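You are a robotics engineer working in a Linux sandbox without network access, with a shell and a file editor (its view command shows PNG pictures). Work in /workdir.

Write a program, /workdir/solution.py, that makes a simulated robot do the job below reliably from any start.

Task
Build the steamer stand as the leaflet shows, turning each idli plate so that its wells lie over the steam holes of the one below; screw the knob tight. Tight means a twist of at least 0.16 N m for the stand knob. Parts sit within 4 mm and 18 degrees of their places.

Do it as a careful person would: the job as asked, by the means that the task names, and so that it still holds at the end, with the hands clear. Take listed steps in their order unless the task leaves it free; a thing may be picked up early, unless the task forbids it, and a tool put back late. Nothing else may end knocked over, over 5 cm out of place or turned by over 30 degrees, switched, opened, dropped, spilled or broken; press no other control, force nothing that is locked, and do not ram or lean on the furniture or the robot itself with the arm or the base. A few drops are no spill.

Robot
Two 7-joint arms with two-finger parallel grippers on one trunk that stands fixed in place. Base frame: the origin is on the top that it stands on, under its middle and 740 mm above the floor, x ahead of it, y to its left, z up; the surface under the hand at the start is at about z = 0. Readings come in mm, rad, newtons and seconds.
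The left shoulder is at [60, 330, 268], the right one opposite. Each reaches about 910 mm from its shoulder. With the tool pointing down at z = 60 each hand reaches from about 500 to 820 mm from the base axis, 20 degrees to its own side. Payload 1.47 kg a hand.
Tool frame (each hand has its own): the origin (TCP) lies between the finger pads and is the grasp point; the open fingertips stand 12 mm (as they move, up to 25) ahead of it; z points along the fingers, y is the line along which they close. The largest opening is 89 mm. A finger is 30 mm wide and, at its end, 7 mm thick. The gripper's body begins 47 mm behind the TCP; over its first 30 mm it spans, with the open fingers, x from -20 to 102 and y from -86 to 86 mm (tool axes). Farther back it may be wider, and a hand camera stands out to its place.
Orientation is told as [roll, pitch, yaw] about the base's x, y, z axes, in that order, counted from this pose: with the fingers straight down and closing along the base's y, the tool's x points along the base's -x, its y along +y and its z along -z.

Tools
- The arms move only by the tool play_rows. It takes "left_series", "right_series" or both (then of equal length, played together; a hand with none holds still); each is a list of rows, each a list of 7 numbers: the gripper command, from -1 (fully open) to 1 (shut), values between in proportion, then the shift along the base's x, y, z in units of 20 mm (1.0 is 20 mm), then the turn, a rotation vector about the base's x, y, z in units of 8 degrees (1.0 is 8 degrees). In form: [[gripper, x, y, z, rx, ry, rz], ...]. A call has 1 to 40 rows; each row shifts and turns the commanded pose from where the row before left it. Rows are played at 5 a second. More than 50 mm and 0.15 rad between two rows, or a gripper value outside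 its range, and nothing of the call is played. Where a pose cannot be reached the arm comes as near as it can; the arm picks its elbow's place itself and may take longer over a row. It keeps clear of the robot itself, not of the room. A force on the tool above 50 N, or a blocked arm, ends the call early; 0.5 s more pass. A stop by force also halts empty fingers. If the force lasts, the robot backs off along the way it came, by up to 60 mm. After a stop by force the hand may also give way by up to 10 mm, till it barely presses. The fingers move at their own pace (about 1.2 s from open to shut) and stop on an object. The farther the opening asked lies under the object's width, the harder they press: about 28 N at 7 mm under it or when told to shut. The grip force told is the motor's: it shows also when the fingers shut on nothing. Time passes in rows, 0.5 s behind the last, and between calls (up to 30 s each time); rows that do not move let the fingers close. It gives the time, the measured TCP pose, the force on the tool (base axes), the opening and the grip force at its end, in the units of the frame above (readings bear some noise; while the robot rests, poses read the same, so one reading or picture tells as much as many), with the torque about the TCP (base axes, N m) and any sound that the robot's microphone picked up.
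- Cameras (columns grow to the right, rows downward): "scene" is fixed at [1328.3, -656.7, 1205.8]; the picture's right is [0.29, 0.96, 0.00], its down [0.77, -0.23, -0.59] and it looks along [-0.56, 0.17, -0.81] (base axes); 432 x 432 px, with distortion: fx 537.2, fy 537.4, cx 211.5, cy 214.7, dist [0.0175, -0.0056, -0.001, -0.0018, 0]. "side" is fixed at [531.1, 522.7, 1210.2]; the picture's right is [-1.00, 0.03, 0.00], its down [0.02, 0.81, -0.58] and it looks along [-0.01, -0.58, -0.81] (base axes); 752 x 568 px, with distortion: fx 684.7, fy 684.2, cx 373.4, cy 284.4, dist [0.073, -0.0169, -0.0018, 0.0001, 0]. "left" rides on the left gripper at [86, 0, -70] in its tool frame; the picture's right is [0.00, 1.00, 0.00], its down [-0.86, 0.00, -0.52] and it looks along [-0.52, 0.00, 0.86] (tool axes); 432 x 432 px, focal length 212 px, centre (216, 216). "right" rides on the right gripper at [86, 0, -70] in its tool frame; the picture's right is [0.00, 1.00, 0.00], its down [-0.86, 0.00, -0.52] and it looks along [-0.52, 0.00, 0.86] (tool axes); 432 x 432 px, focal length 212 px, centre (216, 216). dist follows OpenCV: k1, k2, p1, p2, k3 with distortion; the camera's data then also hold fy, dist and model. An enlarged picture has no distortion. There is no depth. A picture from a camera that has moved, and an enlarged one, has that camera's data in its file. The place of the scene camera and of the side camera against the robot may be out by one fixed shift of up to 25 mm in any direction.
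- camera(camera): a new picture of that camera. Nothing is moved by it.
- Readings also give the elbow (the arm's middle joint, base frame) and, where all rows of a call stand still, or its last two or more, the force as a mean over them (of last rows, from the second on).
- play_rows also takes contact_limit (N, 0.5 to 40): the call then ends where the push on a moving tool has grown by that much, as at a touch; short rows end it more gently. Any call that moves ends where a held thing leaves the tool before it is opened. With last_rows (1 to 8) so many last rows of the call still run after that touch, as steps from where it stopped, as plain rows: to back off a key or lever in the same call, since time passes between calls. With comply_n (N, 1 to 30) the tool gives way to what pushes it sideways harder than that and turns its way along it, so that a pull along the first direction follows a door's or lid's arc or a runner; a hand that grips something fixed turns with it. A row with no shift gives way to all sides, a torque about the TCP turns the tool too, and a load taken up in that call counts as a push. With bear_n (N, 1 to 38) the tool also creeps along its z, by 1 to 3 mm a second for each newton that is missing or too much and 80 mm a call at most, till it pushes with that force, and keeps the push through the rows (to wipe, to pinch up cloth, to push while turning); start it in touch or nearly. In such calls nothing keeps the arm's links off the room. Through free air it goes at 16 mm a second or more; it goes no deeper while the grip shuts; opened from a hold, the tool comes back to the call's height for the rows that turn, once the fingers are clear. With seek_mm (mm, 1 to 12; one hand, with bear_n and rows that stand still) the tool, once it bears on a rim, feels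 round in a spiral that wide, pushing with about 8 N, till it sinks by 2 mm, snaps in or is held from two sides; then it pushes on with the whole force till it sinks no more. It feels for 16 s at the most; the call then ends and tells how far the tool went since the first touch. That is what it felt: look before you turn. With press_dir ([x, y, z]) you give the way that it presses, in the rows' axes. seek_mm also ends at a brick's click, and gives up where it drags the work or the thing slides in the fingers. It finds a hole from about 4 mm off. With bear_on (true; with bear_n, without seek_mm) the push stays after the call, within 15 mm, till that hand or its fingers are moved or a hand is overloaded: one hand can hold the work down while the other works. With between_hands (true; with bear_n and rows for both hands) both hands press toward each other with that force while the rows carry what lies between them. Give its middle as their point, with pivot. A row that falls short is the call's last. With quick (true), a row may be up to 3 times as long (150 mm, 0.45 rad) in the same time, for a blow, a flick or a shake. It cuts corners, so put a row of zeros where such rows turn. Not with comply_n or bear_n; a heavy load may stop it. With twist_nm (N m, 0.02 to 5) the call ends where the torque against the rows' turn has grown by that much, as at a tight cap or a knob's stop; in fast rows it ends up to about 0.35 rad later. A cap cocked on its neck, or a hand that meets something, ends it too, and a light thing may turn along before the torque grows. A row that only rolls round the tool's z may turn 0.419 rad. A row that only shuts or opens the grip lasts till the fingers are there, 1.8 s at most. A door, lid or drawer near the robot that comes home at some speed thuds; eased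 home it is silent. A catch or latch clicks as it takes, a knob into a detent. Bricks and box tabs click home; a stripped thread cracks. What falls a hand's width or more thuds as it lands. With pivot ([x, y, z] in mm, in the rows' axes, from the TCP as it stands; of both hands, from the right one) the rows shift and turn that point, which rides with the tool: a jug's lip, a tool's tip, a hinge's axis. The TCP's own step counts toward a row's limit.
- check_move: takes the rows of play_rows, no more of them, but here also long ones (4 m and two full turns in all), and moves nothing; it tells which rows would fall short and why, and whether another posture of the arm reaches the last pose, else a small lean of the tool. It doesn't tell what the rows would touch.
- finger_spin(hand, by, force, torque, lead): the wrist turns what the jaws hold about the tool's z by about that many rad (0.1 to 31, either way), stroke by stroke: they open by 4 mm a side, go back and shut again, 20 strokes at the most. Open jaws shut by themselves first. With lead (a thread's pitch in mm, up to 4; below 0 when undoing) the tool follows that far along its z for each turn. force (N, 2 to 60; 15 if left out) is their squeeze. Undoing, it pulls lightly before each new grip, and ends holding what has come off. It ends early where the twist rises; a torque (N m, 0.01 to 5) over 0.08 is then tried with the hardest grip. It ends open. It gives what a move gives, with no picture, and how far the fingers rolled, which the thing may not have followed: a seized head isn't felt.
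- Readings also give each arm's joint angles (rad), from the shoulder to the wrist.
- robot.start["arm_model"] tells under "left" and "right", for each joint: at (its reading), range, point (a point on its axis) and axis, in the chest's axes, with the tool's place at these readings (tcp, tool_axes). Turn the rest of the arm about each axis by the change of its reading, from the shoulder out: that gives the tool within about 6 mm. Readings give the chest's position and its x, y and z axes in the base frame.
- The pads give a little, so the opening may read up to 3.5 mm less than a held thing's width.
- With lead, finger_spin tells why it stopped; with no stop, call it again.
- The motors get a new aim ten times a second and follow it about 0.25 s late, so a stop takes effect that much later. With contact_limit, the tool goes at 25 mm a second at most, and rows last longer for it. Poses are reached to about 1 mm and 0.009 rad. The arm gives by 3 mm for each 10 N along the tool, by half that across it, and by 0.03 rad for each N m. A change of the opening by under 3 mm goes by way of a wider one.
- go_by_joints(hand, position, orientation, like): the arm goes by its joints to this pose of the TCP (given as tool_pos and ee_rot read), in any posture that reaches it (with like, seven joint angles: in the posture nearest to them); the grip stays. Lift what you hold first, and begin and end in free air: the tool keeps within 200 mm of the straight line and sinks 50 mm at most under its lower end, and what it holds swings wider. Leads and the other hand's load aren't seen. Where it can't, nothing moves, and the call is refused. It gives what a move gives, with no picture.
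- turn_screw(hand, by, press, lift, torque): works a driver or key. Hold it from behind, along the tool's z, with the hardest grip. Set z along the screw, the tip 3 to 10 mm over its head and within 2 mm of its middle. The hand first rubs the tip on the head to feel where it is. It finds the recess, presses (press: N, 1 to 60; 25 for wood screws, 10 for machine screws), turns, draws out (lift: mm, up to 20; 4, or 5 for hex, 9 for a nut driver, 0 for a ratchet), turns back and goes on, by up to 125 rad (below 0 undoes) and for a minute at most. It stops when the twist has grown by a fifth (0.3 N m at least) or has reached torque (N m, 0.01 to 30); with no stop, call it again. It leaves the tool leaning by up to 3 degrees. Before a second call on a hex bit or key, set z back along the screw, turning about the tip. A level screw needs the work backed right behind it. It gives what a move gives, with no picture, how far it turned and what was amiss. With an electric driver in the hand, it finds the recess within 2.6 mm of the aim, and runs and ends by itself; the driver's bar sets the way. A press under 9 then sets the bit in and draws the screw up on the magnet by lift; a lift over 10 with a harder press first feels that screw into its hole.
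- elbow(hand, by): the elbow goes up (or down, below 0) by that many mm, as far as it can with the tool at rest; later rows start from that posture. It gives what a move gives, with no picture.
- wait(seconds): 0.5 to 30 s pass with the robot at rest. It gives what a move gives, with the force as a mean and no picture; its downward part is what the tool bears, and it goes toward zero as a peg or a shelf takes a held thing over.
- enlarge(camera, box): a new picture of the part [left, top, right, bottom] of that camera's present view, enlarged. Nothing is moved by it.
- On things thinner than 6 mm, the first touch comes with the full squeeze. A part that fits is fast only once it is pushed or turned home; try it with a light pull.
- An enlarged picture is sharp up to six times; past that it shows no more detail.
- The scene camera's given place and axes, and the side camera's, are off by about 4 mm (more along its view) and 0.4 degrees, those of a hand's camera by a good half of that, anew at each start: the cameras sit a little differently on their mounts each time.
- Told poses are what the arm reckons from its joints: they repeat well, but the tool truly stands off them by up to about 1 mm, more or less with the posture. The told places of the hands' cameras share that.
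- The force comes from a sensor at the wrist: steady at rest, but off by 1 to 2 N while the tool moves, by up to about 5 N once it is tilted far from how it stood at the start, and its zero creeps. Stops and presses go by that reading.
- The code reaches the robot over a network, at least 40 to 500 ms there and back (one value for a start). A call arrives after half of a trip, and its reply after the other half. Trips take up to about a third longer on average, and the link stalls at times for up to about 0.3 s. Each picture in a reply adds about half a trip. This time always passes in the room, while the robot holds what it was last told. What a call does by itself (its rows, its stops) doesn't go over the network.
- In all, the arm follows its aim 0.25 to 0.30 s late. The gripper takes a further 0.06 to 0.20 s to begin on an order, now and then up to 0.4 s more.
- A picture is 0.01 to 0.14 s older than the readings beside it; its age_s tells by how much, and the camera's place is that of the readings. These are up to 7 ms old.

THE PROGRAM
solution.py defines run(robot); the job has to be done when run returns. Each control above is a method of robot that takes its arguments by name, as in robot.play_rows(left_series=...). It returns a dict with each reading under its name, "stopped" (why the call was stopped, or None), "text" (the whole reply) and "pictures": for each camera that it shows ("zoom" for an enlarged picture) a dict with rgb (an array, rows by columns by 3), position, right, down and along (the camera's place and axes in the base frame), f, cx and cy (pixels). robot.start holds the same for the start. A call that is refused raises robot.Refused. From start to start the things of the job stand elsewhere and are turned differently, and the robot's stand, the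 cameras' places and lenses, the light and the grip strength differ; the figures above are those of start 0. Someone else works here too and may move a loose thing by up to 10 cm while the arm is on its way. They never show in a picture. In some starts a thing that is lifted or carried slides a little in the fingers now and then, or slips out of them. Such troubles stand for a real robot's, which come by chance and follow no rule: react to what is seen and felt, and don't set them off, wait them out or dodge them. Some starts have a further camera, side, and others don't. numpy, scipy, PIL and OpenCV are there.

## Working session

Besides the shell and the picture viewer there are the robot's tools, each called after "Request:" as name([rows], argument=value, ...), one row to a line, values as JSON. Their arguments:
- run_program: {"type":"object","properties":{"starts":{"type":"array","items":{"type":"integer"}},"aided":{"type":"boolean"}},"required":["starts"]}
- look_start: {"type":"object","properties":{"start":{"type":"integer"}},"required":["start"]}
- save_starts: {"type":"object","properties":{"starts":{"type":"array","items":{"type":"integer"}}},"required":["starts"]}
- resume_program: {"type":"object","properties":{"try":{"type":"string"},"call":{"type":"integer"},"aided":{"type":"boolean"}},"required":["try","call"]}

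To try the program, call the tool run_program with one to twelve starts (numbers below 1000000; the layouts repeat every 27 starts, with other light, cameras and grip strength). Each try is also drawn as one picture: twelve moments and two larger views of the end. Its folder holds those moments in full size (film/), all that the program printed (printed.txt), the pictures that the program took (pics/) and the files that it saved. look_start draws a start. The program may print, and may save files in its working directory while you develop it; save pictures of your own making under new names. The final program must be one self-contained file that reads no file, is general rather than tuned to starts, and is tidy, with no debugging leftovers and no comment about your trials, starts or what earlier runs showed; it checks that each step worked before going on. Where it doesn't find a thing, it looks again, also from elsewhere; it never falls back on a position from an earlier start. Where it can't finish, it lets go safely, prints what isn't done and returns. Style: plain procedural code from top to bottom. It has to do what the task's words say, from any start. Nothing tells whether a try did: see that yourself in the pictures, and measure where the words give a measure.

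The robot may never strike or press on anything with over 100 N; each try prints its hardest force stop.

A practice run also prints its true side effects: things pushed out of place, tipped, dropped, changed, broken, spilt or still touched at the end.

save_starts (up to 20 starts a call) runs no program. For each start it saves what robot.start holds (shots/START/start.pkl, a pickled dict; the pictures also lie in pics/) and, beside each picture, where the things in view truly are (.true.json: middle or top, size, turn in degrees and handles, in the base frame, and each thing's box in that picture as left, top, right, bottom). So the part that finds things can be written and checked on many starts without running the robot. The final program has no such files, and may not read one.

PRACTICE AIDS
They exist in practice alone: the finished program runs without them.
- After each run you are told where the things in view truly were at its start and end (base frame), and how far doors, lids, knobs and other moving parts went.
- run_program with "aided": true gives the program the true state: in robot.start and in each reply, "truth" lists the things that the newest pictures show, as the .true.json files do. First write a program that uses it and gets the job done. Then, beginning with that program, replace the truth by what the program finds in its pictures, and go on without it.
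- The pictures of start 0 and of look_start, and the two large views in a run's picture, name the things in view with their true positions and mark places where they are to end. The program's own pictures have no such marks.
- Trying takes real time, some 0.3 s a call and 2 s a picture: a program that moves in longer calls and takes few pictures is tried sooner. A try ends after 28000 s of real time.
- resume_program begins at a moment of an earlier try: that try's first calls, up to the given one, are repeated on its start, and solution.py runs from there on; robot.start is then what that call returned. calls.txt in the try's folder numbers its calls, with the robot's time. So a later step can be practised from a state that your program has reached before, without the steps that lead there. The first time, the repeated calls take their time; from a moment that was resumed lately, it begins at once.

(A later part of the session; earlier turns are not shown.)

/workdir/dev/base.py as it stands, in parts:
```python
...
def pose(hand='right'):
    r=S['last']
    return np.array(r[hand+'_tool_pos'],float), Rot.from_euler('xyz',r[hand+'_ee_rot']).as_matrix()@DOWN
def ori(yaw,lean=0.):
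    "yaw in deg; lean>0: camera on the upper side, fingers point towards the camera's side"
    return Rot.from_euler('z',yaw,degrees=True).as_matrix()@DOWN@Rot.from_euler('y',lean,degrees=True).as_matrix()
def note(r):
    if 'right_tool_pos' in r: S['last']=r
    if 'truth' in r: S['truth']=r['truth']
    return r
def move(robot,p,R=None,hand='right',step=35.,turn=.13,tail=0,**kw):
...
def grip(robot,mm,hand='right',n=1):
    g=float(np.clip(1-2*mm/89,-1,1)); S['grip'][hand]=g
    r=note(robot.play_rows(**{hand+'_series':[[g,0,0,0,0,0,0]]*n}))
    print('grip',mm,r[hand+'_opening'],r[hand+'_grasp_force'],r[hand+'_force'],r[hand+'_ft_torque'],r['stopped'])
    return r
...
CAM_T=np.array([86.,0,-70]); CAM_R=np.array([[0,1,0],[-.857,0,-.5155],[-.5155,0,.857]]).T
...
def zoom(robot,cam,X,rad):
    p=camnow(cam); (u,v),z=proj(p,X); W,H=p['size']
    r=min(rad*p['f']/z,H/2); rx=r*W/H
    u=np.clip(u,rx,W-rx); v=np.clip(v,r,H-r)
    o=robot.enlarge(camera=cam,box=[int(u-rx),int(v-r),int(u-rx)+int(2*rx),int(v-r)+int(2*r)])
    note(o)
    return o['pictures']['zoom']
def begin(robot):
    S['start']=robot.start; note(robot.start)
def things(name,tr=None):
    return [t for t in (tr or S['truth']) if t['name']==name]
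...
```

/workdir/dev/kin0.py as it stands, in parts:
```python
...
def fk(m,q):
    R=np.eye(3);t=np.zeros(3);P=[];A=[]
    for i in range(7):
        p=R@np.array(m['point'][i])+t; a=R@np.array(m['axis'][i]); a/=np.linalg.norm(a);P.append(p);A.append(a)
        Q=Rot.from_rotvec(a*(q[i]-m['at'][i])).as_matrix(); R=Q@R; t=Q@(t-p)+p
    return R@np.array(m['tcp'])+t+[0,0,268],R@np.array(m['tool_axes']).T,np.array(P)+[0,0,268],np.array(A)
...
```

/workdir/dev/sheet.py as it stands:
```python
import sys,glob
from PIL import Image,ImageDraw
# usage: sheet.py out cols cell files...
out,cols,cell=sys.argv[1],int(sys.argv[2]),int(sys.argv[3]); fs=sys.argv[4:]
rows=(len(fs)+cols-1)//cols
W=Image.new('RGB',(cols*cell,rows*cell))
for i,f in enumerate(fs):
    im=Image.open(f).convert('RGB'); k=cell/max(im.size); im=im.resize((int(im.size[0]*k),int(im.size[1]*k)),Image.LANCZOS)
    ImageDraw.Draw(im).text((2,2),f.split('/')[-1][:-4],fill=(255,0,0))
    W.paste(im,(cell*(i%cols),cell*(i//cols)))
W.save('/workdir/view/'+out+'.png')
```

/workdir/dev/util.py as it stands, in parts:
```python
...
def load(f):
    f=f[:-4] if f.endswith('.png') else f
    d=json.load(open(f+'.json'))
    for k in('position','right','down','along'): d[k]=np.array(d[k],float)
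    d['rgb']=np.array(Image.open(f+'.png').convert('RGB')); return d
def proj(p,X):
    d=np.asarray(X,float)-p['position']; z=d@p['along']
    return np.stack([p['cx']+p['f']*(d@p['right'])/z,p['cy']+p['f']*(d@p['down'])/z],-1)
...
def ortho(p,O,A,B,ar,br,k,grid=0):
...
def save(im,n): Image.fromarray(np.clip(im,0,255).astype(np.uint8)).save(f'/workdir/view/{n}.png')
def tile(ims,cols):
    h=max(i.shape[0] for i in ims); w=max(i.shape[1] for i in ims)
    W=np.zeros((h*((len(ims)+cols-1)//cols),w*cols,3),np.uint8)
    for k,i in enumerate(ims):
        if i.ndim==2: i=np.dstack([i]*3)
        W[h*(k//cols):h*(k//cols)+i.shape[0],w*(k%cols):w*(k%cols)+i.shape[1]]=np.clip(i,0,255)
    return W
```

Request:
run_program(starts=[1,3,12,4], aided=true)

```text
start 1: the program ran to its end; ended at 78 s after 50 calls; force stops 0; side effects: none; picture: runs/007_start1/film.png
truly, at the start (base frame, mm): steamer stand middle [520.0, -357.0, 107.0], turned 135.0 degrees; dhokla pan middle [844.0, -521.0, 23.0], turned -79.0 degrees; short spacer middle [727.0, -340.0, 19.0], turned -135.0 degrees; dhokla pan middle [685.0, -741.0, 23.0], turned -39.0 degrees; long spacer middle [734.0, -417.0, 25.0], turned -165.0 degrees; idli plate middle [570.0, -532.0, 24.0], turned 141.0 degrees; long spacer middle [435.0, -481.0, 13.0], turned -167.0 degrees; idli plate middle [327.0, -291.0, 24.0], turned -8.0 degrees; long spacer middle [619.0, -218.0, 13.0], turned -14.0 degrees; idli plate middle [169.0, -170.0, 24.0], turned 56.0 degrees; long spacer middle [445.0, -36.0, 25.0], turned -142.0 degrees; idli plate middle [274.0, 16.0, 21.0], turned -136.0 degrees; short spacer middle [435.0, -213.0, 19.0], turned 71.0 degrees; stand knob middle [425.0, -422.0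, 13.0], turned -89.0 degrees; steamer stand leaflet middle [308.0, -636.0, 133.0], turned 127.0 degrees; plate board middle [343.0, -159.0, 6.0], turned 135.0 degrees
truly, at the end (base frame, mm): steamer stand middle [520.0, -357.0, 107.0], turned 135.0 degrees; dhokla pan middle [844.0, -521.0, 23.0], turned -79.0 degrees; short spacer middle [727.0, -340.0, 19.0], turned -135.0 degrees; dhokla pan middle [685.0, -741.0, 23.0], turned -39.0 degrees; long spacer middle [734.0, -417.0, 25.0], turned -165.0 degrees; idli plate middle [570.0, -532.0, 24.0], turned 141.0 degrees; long spacer middle [435.0, -481.0, 13.0], turned -167.0 degrees; idli plate middle [327.0, -291.0, 24.0], turned -8.0 degrees; long spacer middle [619.0, -218.0, 13.0], turned -14.0 degrees; idli plate middle [169.0, -170.0, 24.0], turned 56.0 degrees; long spacer middle [445.0, -36.0, 25.0], turned -142.0 degrees; idli plate middle [274.0, 16.0, 21.0], turned -136.0 degrees; short spacer middle [435.0, -213.0, 19.0], turned 71.0 degrees; stand knob middle [425.0, -422.0, 13.0], turned -89.0 degrees; pan board middle [710.0, -540.0, 6.0], turned 135.0 degrees
(0, 0, 0) 1 0 err [-0.65 -0.62  0.36] [-0.02 -0.05 -0.13] read [ 0.1 -0.7 -0.3]
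(0, 0, 0) 1 0 err [ 0.   -0.    0.01] [ 0.  0. -0.] read [ 0.  -0.7 -0.4]
(0, 0, 0) 1 0 err [0. 0. 0.] [-0.  0.  0.] read [ 0.  -0.7 -0.4]
(0.5, 0, 0) 1 0 err [ 0.56 -0.3  -0.1 ] [0.   0.   0.03] read [-0.1 -0.7 -0.2]
(0, 0.5, 0) 1 0 err [ 0.01 -0.5  -0.  ] [-0.   -0.01 -0.  ] read [-0.1 -0.8 -0.2]
(-0.5, -0.5, 0) 1 0 err [-0.4   0.51  0.  ] [ 0.01 -0.    0.  ] read [-0.3 -0.6  0. ]
(0.3, 0, 0) 1 0 err [-0.31  0.11  0.01] [0.01 0.   0.01] read [-0.3 -0.6 -0.1]
(1, 0, 0) 1 0 err [ 0.5  -0.13 -0.02] [-0.02  0.01 -0.02] read [-0.5 -1.   0. ]
(0, -1, 0) 1 0 err [ 0.01  1.   -0.1 ] [-0.   -0.01 -0.  ] read [-0.5 -1.   0. ]
(-2, 1, 0) 1 0 err [ 0.05 -0.68  0.21] [ 0.01 -0.02 -0.02] read [-0.3 -0.8 -0.2]
(80, 0, 0) 3 0 err [ 0.71 -0.08 -0.18] [0.01 0.12 0.03] read [-0.2 -1.   1.2]
(0, 0, 0) 1 0 err [-0.31 -0.43  0.96] [-0.03 -0.12 -0.02] read [-0.3 -0.6  0.1]
(-80, 0, 0) 3 2 err [-0.65  0.61 -1.07] [ 0.02  0.04 -0.  ] read [-0.5 -1.  -0.1]
(0, 80, 0) 3 2 err [0.12 0.18 0.56] [-0.02 -0.04  0.01] read [-0.2 -0.4 -0. ]
(0, -80, 0) 6 0 err [ 0.17 -0.27  0.05] [0.03 0.   0.15] read [-0.2 -0.5 -0.4]
(0, 0, -15) 2 0 err [0.24 0.17 0.06] [-0.03 -0.01 -0.01] read [-0.3 -0.9  0.3]
(0, 0, -15) 2 0 err [-0.34 -0.01 -0.62] [-0.01  0.04 -0.01] read [-0.6 -0.6  0.2]
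(0, 0, 30) 2 0 err [-0.13  0.1   0.7 ] [-0.   -0.05 -0.01] read [-0.3 -0.8 -0.4]
lim 1.5 -100 False 4.6
lim 1.5 99 False 4.7
lim 2 -99 False 4.7
lim 2 99 False 4.7
lim 2.5 -99 False 4.7
lim 2.5 99 False 4.8
lim 3 -99 False 4.7
lim 3 100 False 4.6
lim 4 -100 False 4.7
lim 4 100 False 4.7

start 3: the program ran to its end; ended at 118 s after 21 calls; force stops 0; side effects: none; picture: runs/007_start3/film.png
truly, at the start (base frame, mm): steamer stand middle [537.0, -359.0, 107.0], turned 139.0 degrees; dhokla pan middle [869.0, -524.0, 23.0], turned 109.0 degrees; short spacer middle [801.0, -342.0, 7.0], turned 169.0 degrees; dhokla pan middle [780.0, -700.0, 23.0], turned -50.0 degrees; long spacer middle [617.0, -286.0, 13.0], turned 48.0 degrees; idli plate middle [586.0, -548.0, 24.0], turned 147.0 degrees; long spacer middle [676.0, -415.0, 25.0], turned 54.0 degrees; idli plate middle [328.0, -276.0, 24.0], turned -177.0 degrees; long spacer middle [415.0, -435.0, 13.0], turned 79.0 degrees; idli plate middle [135.0, -178.0, 23.0], turned 115.0 degrees; long spacer middle [669.0, -215.0, 13.0], turned -179.0 degrees; idli plate middle [313.0, -7.0, 24.0], turned 55.0 degrees; short spacer middle [565.0, -111.0, 7.0], turned 158.0 degrees; stand knob middle [456.0, -176.0, 25.0], turned -58.0 degrees; steamer stand leaflet middle [305.0, -635.0, 133.0], turned 135.0 degrees; plate board middle [333.0, -156.0, 6.0], turned 133.0 degrees
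truly, at the end (base frame, mm): steamer stand middle [536.0, -357.0, 107.0], turned 83.0 degrees; dhokla pan middle [869.0, -524.0, 23.0], turned 109.0 degrees; short spacer middle [801.0, -342.0, 7.0], turned 169.0 degrees; dhokla pan middle [780.0, -700.0, 23.0], turned -50.0 degrees; long spacer middle [617.0, -286.0, 13.0], turned 48.0 degrees; idli plate middle [586.0, -548.0, 24.0], turned 147.0 degrees; long spacer middle [676.0, -415.0, 25.0], turned 54.0 degrees; idli plate middle [328.0, -276.0, 24.0], turned -177.0 degrees; long spacer middle [415.0, -435.0, 13.0], turned 79.0 degrees; idli plate middle [135.0, -178.0, 23.0], turned 115.0 degrees; long spacer middle [669.0, -215.0, 13.0], turned -179.0 degrees; idli plate middle [313.0, -7.0, 24.0], turned 55.0 degrees; short spacer middle [565.0, -111.0, 7.0], turned 158.0 degrees; stand knob middle [536.0, -357.0, 217.0], turned 1.0 degrees; pan board middle [707.0, -545.0, 6.0], turned 137.0 degrees; plate board middle [333.0, -156.0, 6.0], turned 133.0 degrees
grip 55 54.8 0.1 [-0.2, -0.2, -0.3] [0.03, -0.02, 0.01] None
grip 0 32.8 27.6 [-0.1, -0.1, 0.4] [0.03, 0.01, 0.01] None
  TRUE stand knob [457.0, -175.0, 254.0] -58.0 0 tcp [ 456.4 -176.1  275.5]
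  TRUE stand knob [537.0, -359.0, 235.0] -58.0 0 tcp [ 536.4 -360.3  255.9]
stopped in row 9 (right hand): the force on the tool changed by as much as was asked; the commanded pose now lies on the row's line, as far along as the tool got [-0.9, -0.1, 0.6]
  TRUE stand knob [537.0, -359.0, 222.0] -58.0 0 tcp [ 536.2 -359.8  242.9]
['clock: 53.3', 'right_tool_pos: [535.6, -358.8, 241.3]', 'right_ee_rot: [-0.007, -0.005, 1.897]', 'right_force: [-0.2, -0.4, -0.1]', 'right_mean force: [-0.08, -0.3, -0.02]', 'right_ft_torque: [0.06, -0.03, 0.0]', 'right_opening: 48.7', 'right_grasp_force: 0.2', 'right_joint angles: [-0.312, 0.012, 0.25, 1.99, 0.005, 1.134, 1.18]', 'right_elbow: [116.1, -334.0, 559.9]', 'fingers rolled: 6.999', 'strokes: 4']
  TRUE stand knob [537.0, -360.0, 220.0] -99.0 0 tcp [ 535.6 -358.8  241.3]
  TRUE steamer stand [537.0, -360.0, 107.0] 133.0 0 tcp [ 535.6 -358.8  241.3]
['clock: 117.7', 'right_tool_pos: [534.8, -357.8, 236.5]', 'right_ee_rot: [-0.014, -0.011, 0.497]', 'right_force: [-0.2, -0.2, 0.4]', 'right_mean force: [-0.04, -0.28, 0.23]', 'right_ft_torque: [0.04, -0.03, 0.01]', 'right_opening: 48.7', 'right_grasp_force: 0.1', 'right_joint angles: [-0.089, 0.003, 0.035, 2.016, -0.007, 1.105, 2.592]', 'right_elbow: [113.0, -333.0, 560.9]', 'fingers rolled: 17.104', 'strokes: 6']
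  TRUE stand knob [536.0, -357.0, 217.0] 1.0 0 tcp [ 534.8 -357.8  236.5]
  TRUE steamer stand [536.0, -357.0, 107.0] 83.0 0 tcp [ 534.8 -357.8  236.5]

start 12: the program crashed; ended at 26 s after 16 calls; force stops 0; side effects: none; picture: runs/007_start12/film.png
truly, at the start (base frame, mm): steamer stand middle [516.0, -373.0, 107.0], turned 133.0 degrees; dhokla pan middle [873.0, -545.0, 23.0], turned -101.0 degrees; short spacer middle [787.0, -347.0, 8.0], turned 120.0 degrees; dhokla pan middle [722.0, -684.0, 23.0], turned -129.0 degrees; long spacer middle [689.0, -429.0, 25.0], turned 37.0 degrees; idli plate middle [607.0, -519.0, 24.0], turned -118.0 degrees; long spacer middle [507.0, -198.0, 25.0], turned -44.0 degrees; idli plate middle [336.0, -278.0, 24.0], turned -136.0 degrees; long spacer middle [671.0, -210.0, 13.0], turned 158.0 degrees; idli plate middle [133.0, -174.0, 24.0], turned 161.0 degrees; long spacer middle [417.0, -415.0, 13.0], turned 69.0 degrees; idli plate middle [317.0, 27.0, 24.0], turned -113.0 degrees; short spacer middle [653.0, -288.0, 7.0], turned 126.0 degrees; stand knob middle [383.0, -123.0, 25.0], turned -39.0 degrees; steamer stand leaflet middle [296.0, -610.0, 133.0], turned 133.0 degrees; plate board middle [324.0, -157.0, 6.0], turned 135.0 degrees
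truly, at the end (base frame, mm): steamer stand middle [516.0, -373.0, 107.0], turned 133.0 degrees; dhokla pan middle [873.0, -545.0, 23.0], turned -101.0 degrees; short spacer middle [787.0, -347.0, 8.0], turned 120.0 degrees; dhokla pan middle [722.0, -684.0, 23.0], turned -129.0 degrees; long spacer middle [689.0, -429.0, 25.0], turned 37.0 degrees; idli plate middle [607.0, -519.0, 24.0], turned -118.0 degrees; long spacer middle [507.0, -198.0, 25.0], turned -44.0 degrees; idli plate middle [336.0, -278.0, 24.0], turned -136.0 degrees; long spacer middle [671.0, -210.0, 13.0], turned 158.0 degrees; idli plate middle [133.0, -174.0, 24.0], turned 161.0 degrees; long spacer middle [417.0, -415.0, 13.0], turned 69.0 degrees; idli plate middle [317.0, 27.0, 24.0], turned -113.0 degrees; short spacer middle [653.0, -288.0, 7.0], turned 126.0 degrees; stand knob middle [383.0, -123.0, 25.0], turned -39.0 degrees
grip 24 24.0 0.0 [0.6, 0.3, -0.1] [-0.03, 0.03, -0.07] None
move right [ 908.  -486.8   41.6] err [ 3.3 -3.  37.4] 2.53 F [0.3, 0.0, 0.3] stopped in row 10 (right hand): the arm was blocked (forearm on something outside); the commanded pose is now the measured one t 16.7
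[-0.182, 1.529, 0.351, 0.339, -1.127, 0.653, 1.065]
grip 0 0.0 22.9 [0.2, 0.3, 0.2] [-0.01, 0.04, -0.04] None
  TRUE dhokla pan [873.0, -545.0, 23.0] -101.0 0 tcp [ 910.4 -489.4   77. ]
move right [ 908.  -486.8  101.6] err [-1.3  1.1 -7. ] 0.43 F [0.6, 0.2, -2.3] None t 19.1
  TRUE dhokla pan [873.0, -545.0, 23.0] -101.0 0 tcp [ 906.7 -485.7   94.6]
move right [ 848.  -486.8  271.6] err [ 1.2 -0.7  6.6] 0.43 F [0.2, 0.5, 0.3] None t 21.3
  TRUE dhokla pan [873.0, -545.0, 23.0] -101.0 0 tcp [ 849.2 -487.5  278.2]
  TRUE dhokla pan [722.0, -684.0, 23.0] -129.0 0 tcp [ 492.5 -316.   489.1]
Traceback (most recent call last):
  File "solution.py", line 115, in run
    {(520,-357):fine,(537,-359):knob,(516,-373):pan,(520,-286):lying}[tuple(things('steamer stand',tr)[0]['centre'][:2])](robot,tr)
    ~~~~~~~~~~~~~~~~~~~~~~~~~~~~~~~~~~~~~~~~~~~~~~~~~~~~~~~~~~~~~~~~~~~~~~~~~~~~~~~~~~~~~~~~~~~~~~~~~~~~~~~~~~~~~~~~~~~~~^^^^^^^^^^
  File "solution.py", line 103, in pan
    move(robot,g+[-60,0,230],R); over(robot,'dhokla pan',st,R,214+11+8); zoom(robot,'right',st+[0,0,130],85)
                                 ~~~~^^^^^^^^^^^^^^^^^^^^^^^^^^^^^^^^^^
  File "solution.py", line 82, in over
    rows(robot,[st[0]-c[0],st[1]-c[1],0],1)
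    ~~~~^^^^^^^^^^^^^^^^^^^^^^^^^^^^^^^^^^^
  File "solution.py", line 67, in rows
    return note(robot.play_rows(right_series=[[g,*(np.array(d)/n/20).tolist(),0,0,0]]*n+[[g,0,0,0,0,0,0]]*tail,**kw))
                ~~~~~~~~~~~~~~~^^^^^^^^^^^^^^^^^^^^^^^^^^^^^^^^^^^^^^^^^^^^^^^^^^^^^^^^^^^^^^^^^^^^^^^^^^^^^^^^^^^^^
Refused: row 1 steps farther than a row can; nothing moved

start 4: the program ran to its end; ended at 17 s after 8 calls; force stops 0; side effects: none; picture: runs/007_start4/film.png
truly, at the start (base frame, mm): steamer stand middle [520.0, -286.0, 107.0], turned 135.0 degrees; dhokla pan middle [824.0, -451.0, 23.0], turned 40.0 degrees; short spacer middle [497.0, -397.0, 7.0], turned 65.0 degrees; dhokla pan middle [701.0, -657.0, 23.0], turned -106.0 degrees; long spacer middle [641.0, -281.0, 8.0], turned 49.0 degrees; idli plate middle [590.0, -478.0, 24.0], turned 146.0 degrees; long spacer middle [425.0, -354.0, 13.0], turned -155.0 degrees; idli plate middle [332.0, -239.0, 24.0], turned 63.0 degrees; long spacer middle [641.0, -342.0, 25.0], turned 3.0 degrees; idli plate middle [223.0, -88.0, 24.0], turned -130.0 degrees; long spacer middle [553.0, -151.0, 8.0], turned 51.0 degrees; idli plate middle [343.0, 32.0, 24.0], turned 160.0 degrees; short spacer middle [527.0, -81.0, 19.0], turned -4.0 degrees; stand knob middle [429.0, -89.0, 25.0], turned 125.0 degrees; steamer stand leaflet middle [301.0, -530.0, 133.0], turned 134.0 degrees; plate board middle [343.0, -88.0, 6.0], turned 135.0 degrees
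truly, at the end (base frame, mm): steamer stand middle [520.0, -286.0, 107.0], turned 135.0 degrees; dhokla pan middle [824.0, -451.0, 23.0], turned 40.0 degrees; short spacer middle [497.0, -397.0, 7.0], turned 65.0 degrees; dhokla pan middle [701.0, -657.0, 23.0], turned -106.0 degrees; long spacer middle [641.0, -281.0, 8.0], turned 49.0 degrees; idli plate middle [590.0, -478.0, 24.0], turned 146.0 degrees; long spacer middle [425.0, -354.0, 13.0], turned -155.0 degrees; idli plate middle [332.0, -239.0, 24.0], turned 63.0 degrees; long spacer middle [641.0, -342.0, 25.0], turned 3.0 degrees; idli plate middle [223.0, -88.0, 24.0], turned -130.0 degrees; long spacer middle [553.0, -151.0, 8.0], turned 51.0 degrees; idli plate middle [343.0, 32.0, 24.0], turned 160.0 degrees; short spacer middle [527.0, -81.0, 19.0], turned -4.0 degrees; stand knob middle [429.0, -89.0, 25.0], turned 125.0 degrees; plate board middle [343.0, -88.0, 6.0], turned 135.0 degrees; pan board middle [711.0, -475.0, 6.0], turned 136.0 degrees
```

```bash
cd /workdir; head -c 1500 runs/007_start3/printed.txt; python3 dev/sheet.py a 6 260 runs/007_start{3,12,4}/pics/*zoom.png
```

```text
grip 55 54.8 0.1 [-0.2, -0.2, -0.3] [0.03, -0.02, 0.01] None
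grip 0 32.8 27.6 [-0.1, -0.1, 0.4] [0.03, 0.01, 0.01] None
  TRUE stand knob [457.0, -175.0, 254.0] -58.0 0 tcp [ 456.4 -176.1  275.5]
  TRUE stand knob [537.0, -359.0, 235.0] -58.0 0 tcp [ 536.4 -360.3  255.9]
stopped in row 9 (right hand): the force on the tool changed by as much as was asked; the commanded pose now lies on the row's line, as far along as the tool got [-0.9, -0.1, 0.6]
  TRUE stand knob [537.0, -359.0, 222.0] -58.0 0 tcp [ 536.2 -359.8  242.9]
['clock: 53.3', 'right_tool_pos: [535.6, -358.8, 241.3]', 'right_ee_rot: [-0.007, -0.005, 1.897]', 'right_force: [-0.2, -0.4, -0.1]', 'right_mean force: [-0.08, -0.3, -0.02]', 'right_ft_torque: [0.06, -0.03, 0.0]', 'right_opening: 48.7', 'right_grasp_force: 0.2', 'right_joint angles: [-0.312, 0.012, 0.25, 1.99, 0.005, 1.134, 1.18]', 'right_elbow: [116.1, -334.0, 559.9]', 'fingers rolled: 6.999', 'strokes: 4']
  TRUE stand knob [537.0, -360.0, 220.0] -99.0 0 tcp [ 535.6 -358.8  241.3]
  TRUE steamer stand [537.0, -360.0, 107.0] 133.0 0 tcp [ 535.6 -358.8  241.3]
['clock: 117.7', 'right_tool_pos: [534.8, -357.8, 236.5]', 'right_ee_rot: [-0.014, -0.011, 0.497]', 'right_force: [-0.2, -0.2, 0.4]', 'right_mean force: [-0.04, -0.28, 0.23]', 'right_ft_torque: [0.04, -0.03, 0.01]', 'right_opening: 48.7', 'right_grasp_force: 0.1', 'right_joint angles: [-0.089, 0.003, 0.035, 2.016, -0.007, 1.105, 2.592]', 'right_elbow: [113.0, -333.0, 560.9]', 'fingers rolled: 17.104',
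```

View /workdir/view/a.png

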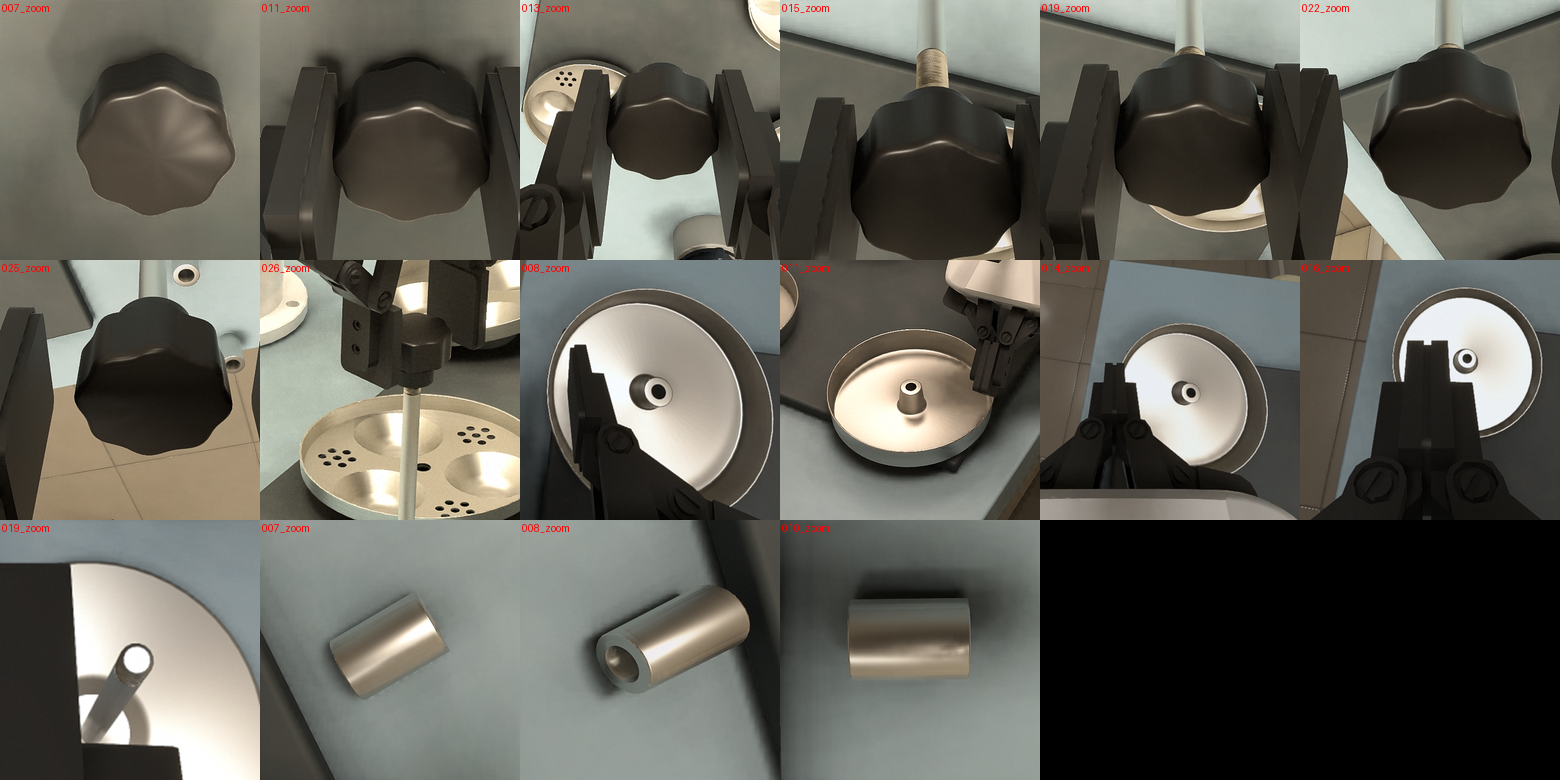

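```bash
cd /workdir
cd dev; python3 - <<'E'
from util import *
from kin0 import fk
import pickle
LOG,tr,am=pickle.load(open(f'../runs/006_start7/log.pkl','rb'))
save(tile([cv2.resize(l[3]['rgb'],(380,380),interpolation=cv2.INTER_AREA) for l in LOG if l[0]=='tile'][:8],4),'a')
ims=[]
for s,c in((11,'scene'),(0,'side'),(4,'scene'),(22,'scene')):
    d=pickle.load(open(f'../shots/{s}/start.pkl','rb')); p=d['pictures'][c]; im=cv2.resize(p['rgb'],None,fx=2,fy=2)
    for h in('left','right'):
        m=d['arm_model'][h]; x,R,P,A=fk(m,m['at'])
        pts=np.array([P[1],P[2],P[3],P[4]-A[4]*342.5*(1 if h=='right' else -1),P[4],P[6]-A[6]*97*(1 if h=='right' else -1),P[6],x])
        uv=(proj(p,pts)*2).astype(np.int32); cv2.polylines(im,[uv],False,(255,0,0),1)
        for q,u in zip(pts,uv): cv2.circle(im,tuple(map(int,u)),int(100*p['f']/((q-p['position'])@p['along'])),(0,0,255),1)
        for j in (1,3,5): cv2.polylines(im,[(proj(p,[P[j],P[j]+100*A[j]])*2).astype(np.int32)],False,(0,160,0),2)
    ims.append(im[:430,-750:] if s!=4 and s!=22 else im[:430,:750])
save(tile(ims,2),'b')
E
```

```text
(no output)
```

View /workdir/view/a.png

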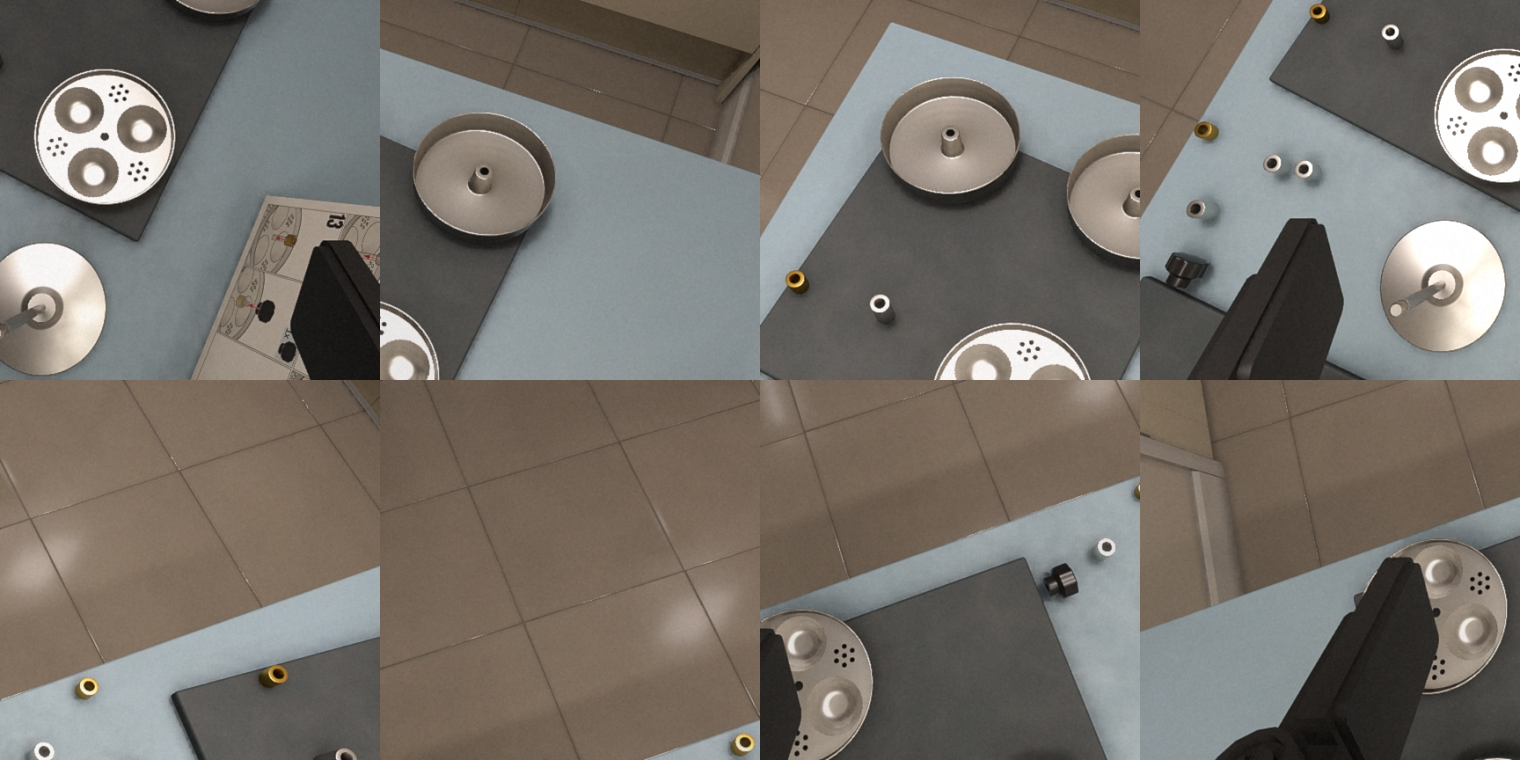

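View /workdir/view/b.png

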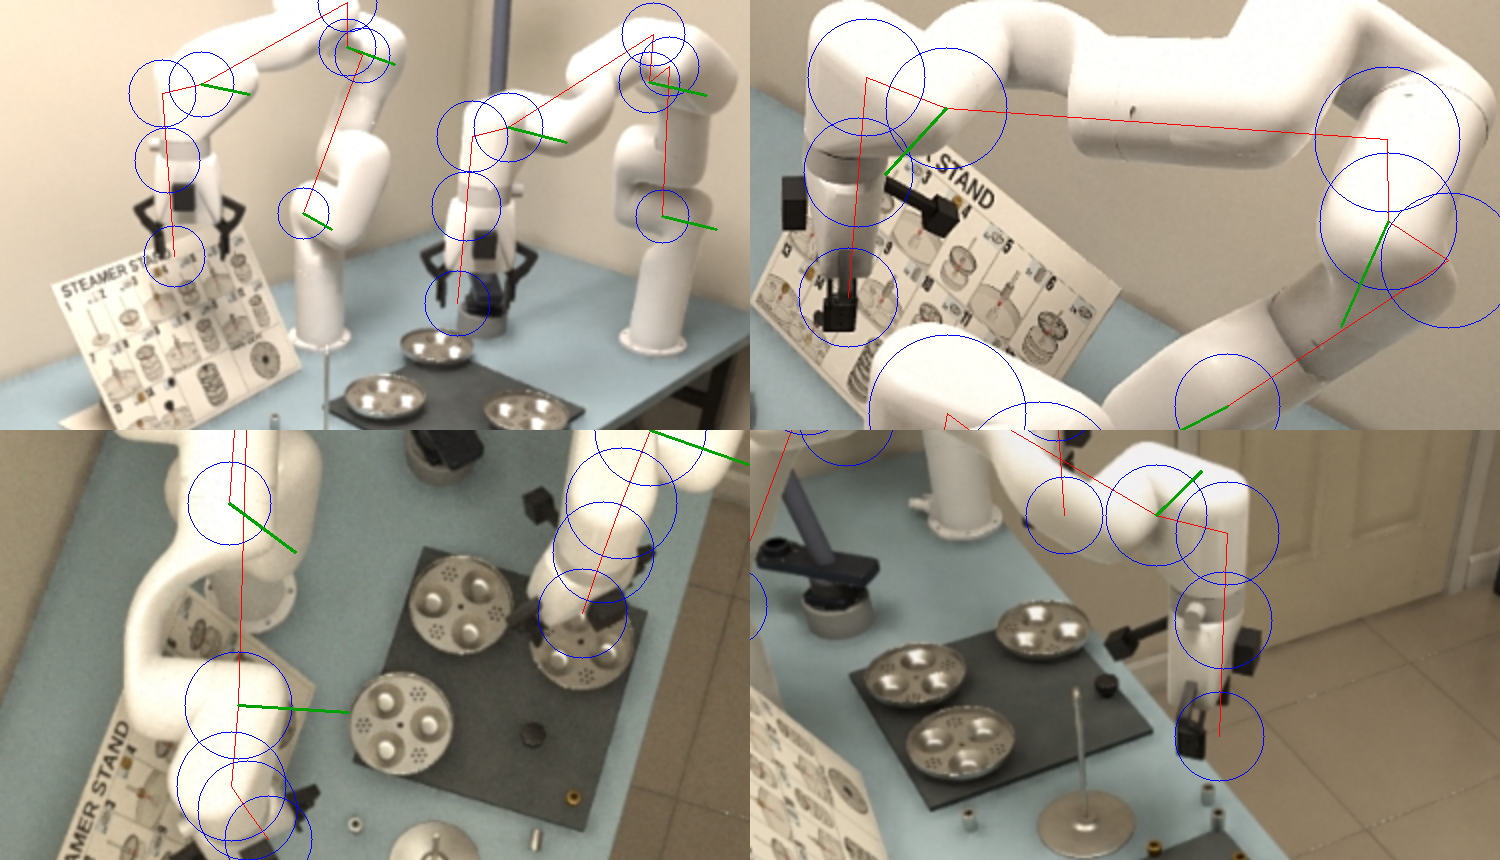

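```bash
cd /workdir
cd dev; python3 - <<'E'
from util import *
r='../runs/004_start1/pics/'
def side(p,O,ar,br,k,g):
    d=np.array(O)-p['position']; d[2]=0; d/=np.linalg.norm(d)
    return ortho(p,O,[d[1],-d[0],0],[0,0,-1],ar,br,k,g)
def top(p,O,h,k,g): return ortho(p,O,[1,0,0],[0,-1,0],(-h,h),(-h,h),k,g)
ims=[side(load('../runs/005_start1/pics/048_zoom'),[520,-357,214],(-8,8),(-4,12),24,2),
 top(load(r+'034_zoom'),[685,-741,34],16,12,2),
 top(load('../runs/007_start3/pics/007_zoom'),[456,-176,37],24,8,4),
 side(load('../runs/007_start3/pics/026_zoom'),[536,-357,217],(-32,32),(-32,32),6,4),
 top(load('../runs/006_start12/pics/'+sorted(glob.glob('../runs/006_start12/pics/*zoom.png'))[10].split('/')[-1]),[417,-415,26],16,12,2),
 top(load(r+'004_zoom'),[520,-357,18],32,6,4),
 ortho(load('../runs/007_start12/pics/008_zoom'),[873,-545,34],[1,0,0],[0,-1,0],(-80,16),(-16,80),4,10),
 ortho(load(r+'031_zoom'),[569.7,-532.3,36.4],[1,0,0],[0,1,0],(-24,24),(36,84),8,4)]
save(tile(ims,4),'a')
E
```

```text
(no output)
```

View /workdir/view/a.png

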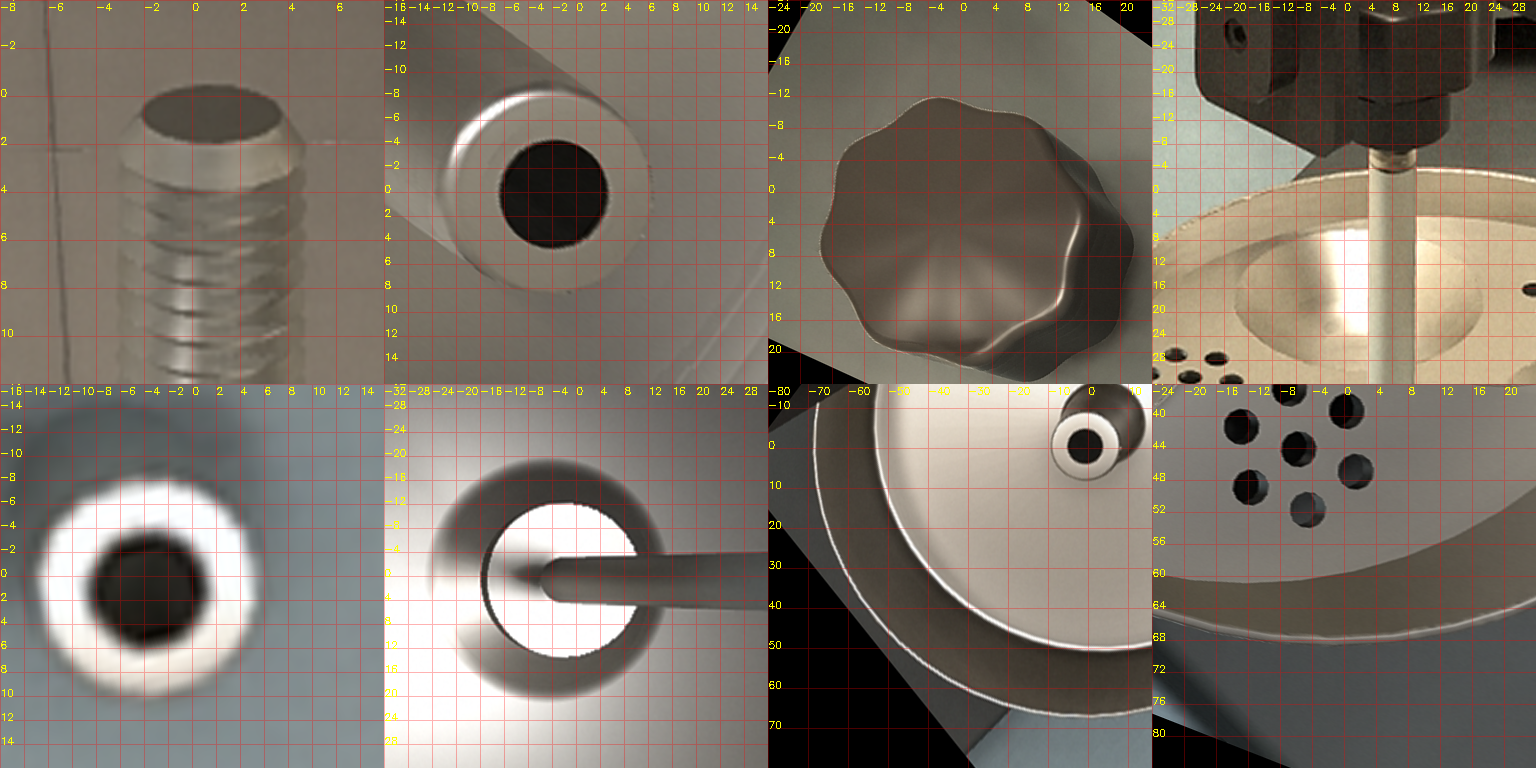

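```bash
cd /workdir
cat > dev/e5.py <<'E'
LOG=[]
def ab(a,b,z): return np.array([(a+b)*.7071,(b-a)*.7071,z])
def run(robot):
    begin(robot); tr={i:t for i,t in enumerate(robot.start['truth'])}
    p=pose()[0]; l=pose('left')[0]
    note(robot.play_rows(right_series=[[-1,0,0,(370-p[2])/80,0,0,0]]*4+[[-1,0,0,0,0,0,1]]*11,left_series=[[-1,0,0,(340-l[2])/80,0,0,0]]*4+[[-1,(380-l[0])/220,(380-l[1])/220,0,0,0,.4]]*11))
    seen=[]
    for a in (880,610,340):
        R=ori(135,12); move(robot,ab(a,170,440)-R@CAM_T,R,step=45)
        r=note(robot.camera(camera='right')); T=r['truth']; LOG.append(('wide',r['pictures']['right'],T))
        LOG.append(('tile',robot.enlarge(camera='right',box=[76,0,356,280])['pictures']['zoom'],T))
        for t in T:
            if 'board' in t['name'] or 'leaf' in t['name']: continue
            c=np.array(t['centre'])+np.r_[np.random.randn(2)*3,0]; c[2]=20
            if abs((c[0]-c[1])*.7071-a)<(200 if a==610 else 260):
                LOG.append(('near',zoom(robot,'right',c,100 if t['size'][0]>50 else 72),t))
    for yaw,lean,dist,off in((150,5,150,0),(80,-10,150,30),(180,35,240,-60),(230,-5,140,-40),(300,0,150,0),(270,-15,230,70),(180,-20,150,0)):
        tip=np.array((things('steamer stand') or [{'centre':tip-[0,0,107]}])[0]['centre'])+[0,0,107] if yaw!=150 else np.array(things('steamer stand',robot.camera(camera='scene')['truth'])[0]['centre'])+[0,0,107]
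        R=ori(yaw,lean); c=tip-R@CAM_R[:,2]*dist+R[:,1]*off
        move(robot,c-R@CAM_T,R)
        LOG.append(('tip',zoom(robot,'right',tip,26),(tip,pose())))
    pickle.dump((LOG,robot.start),open('log.pkl','wb'))
E
cat dev/base.py dev/e5.py > solution.py
```

```text
(no output)
```

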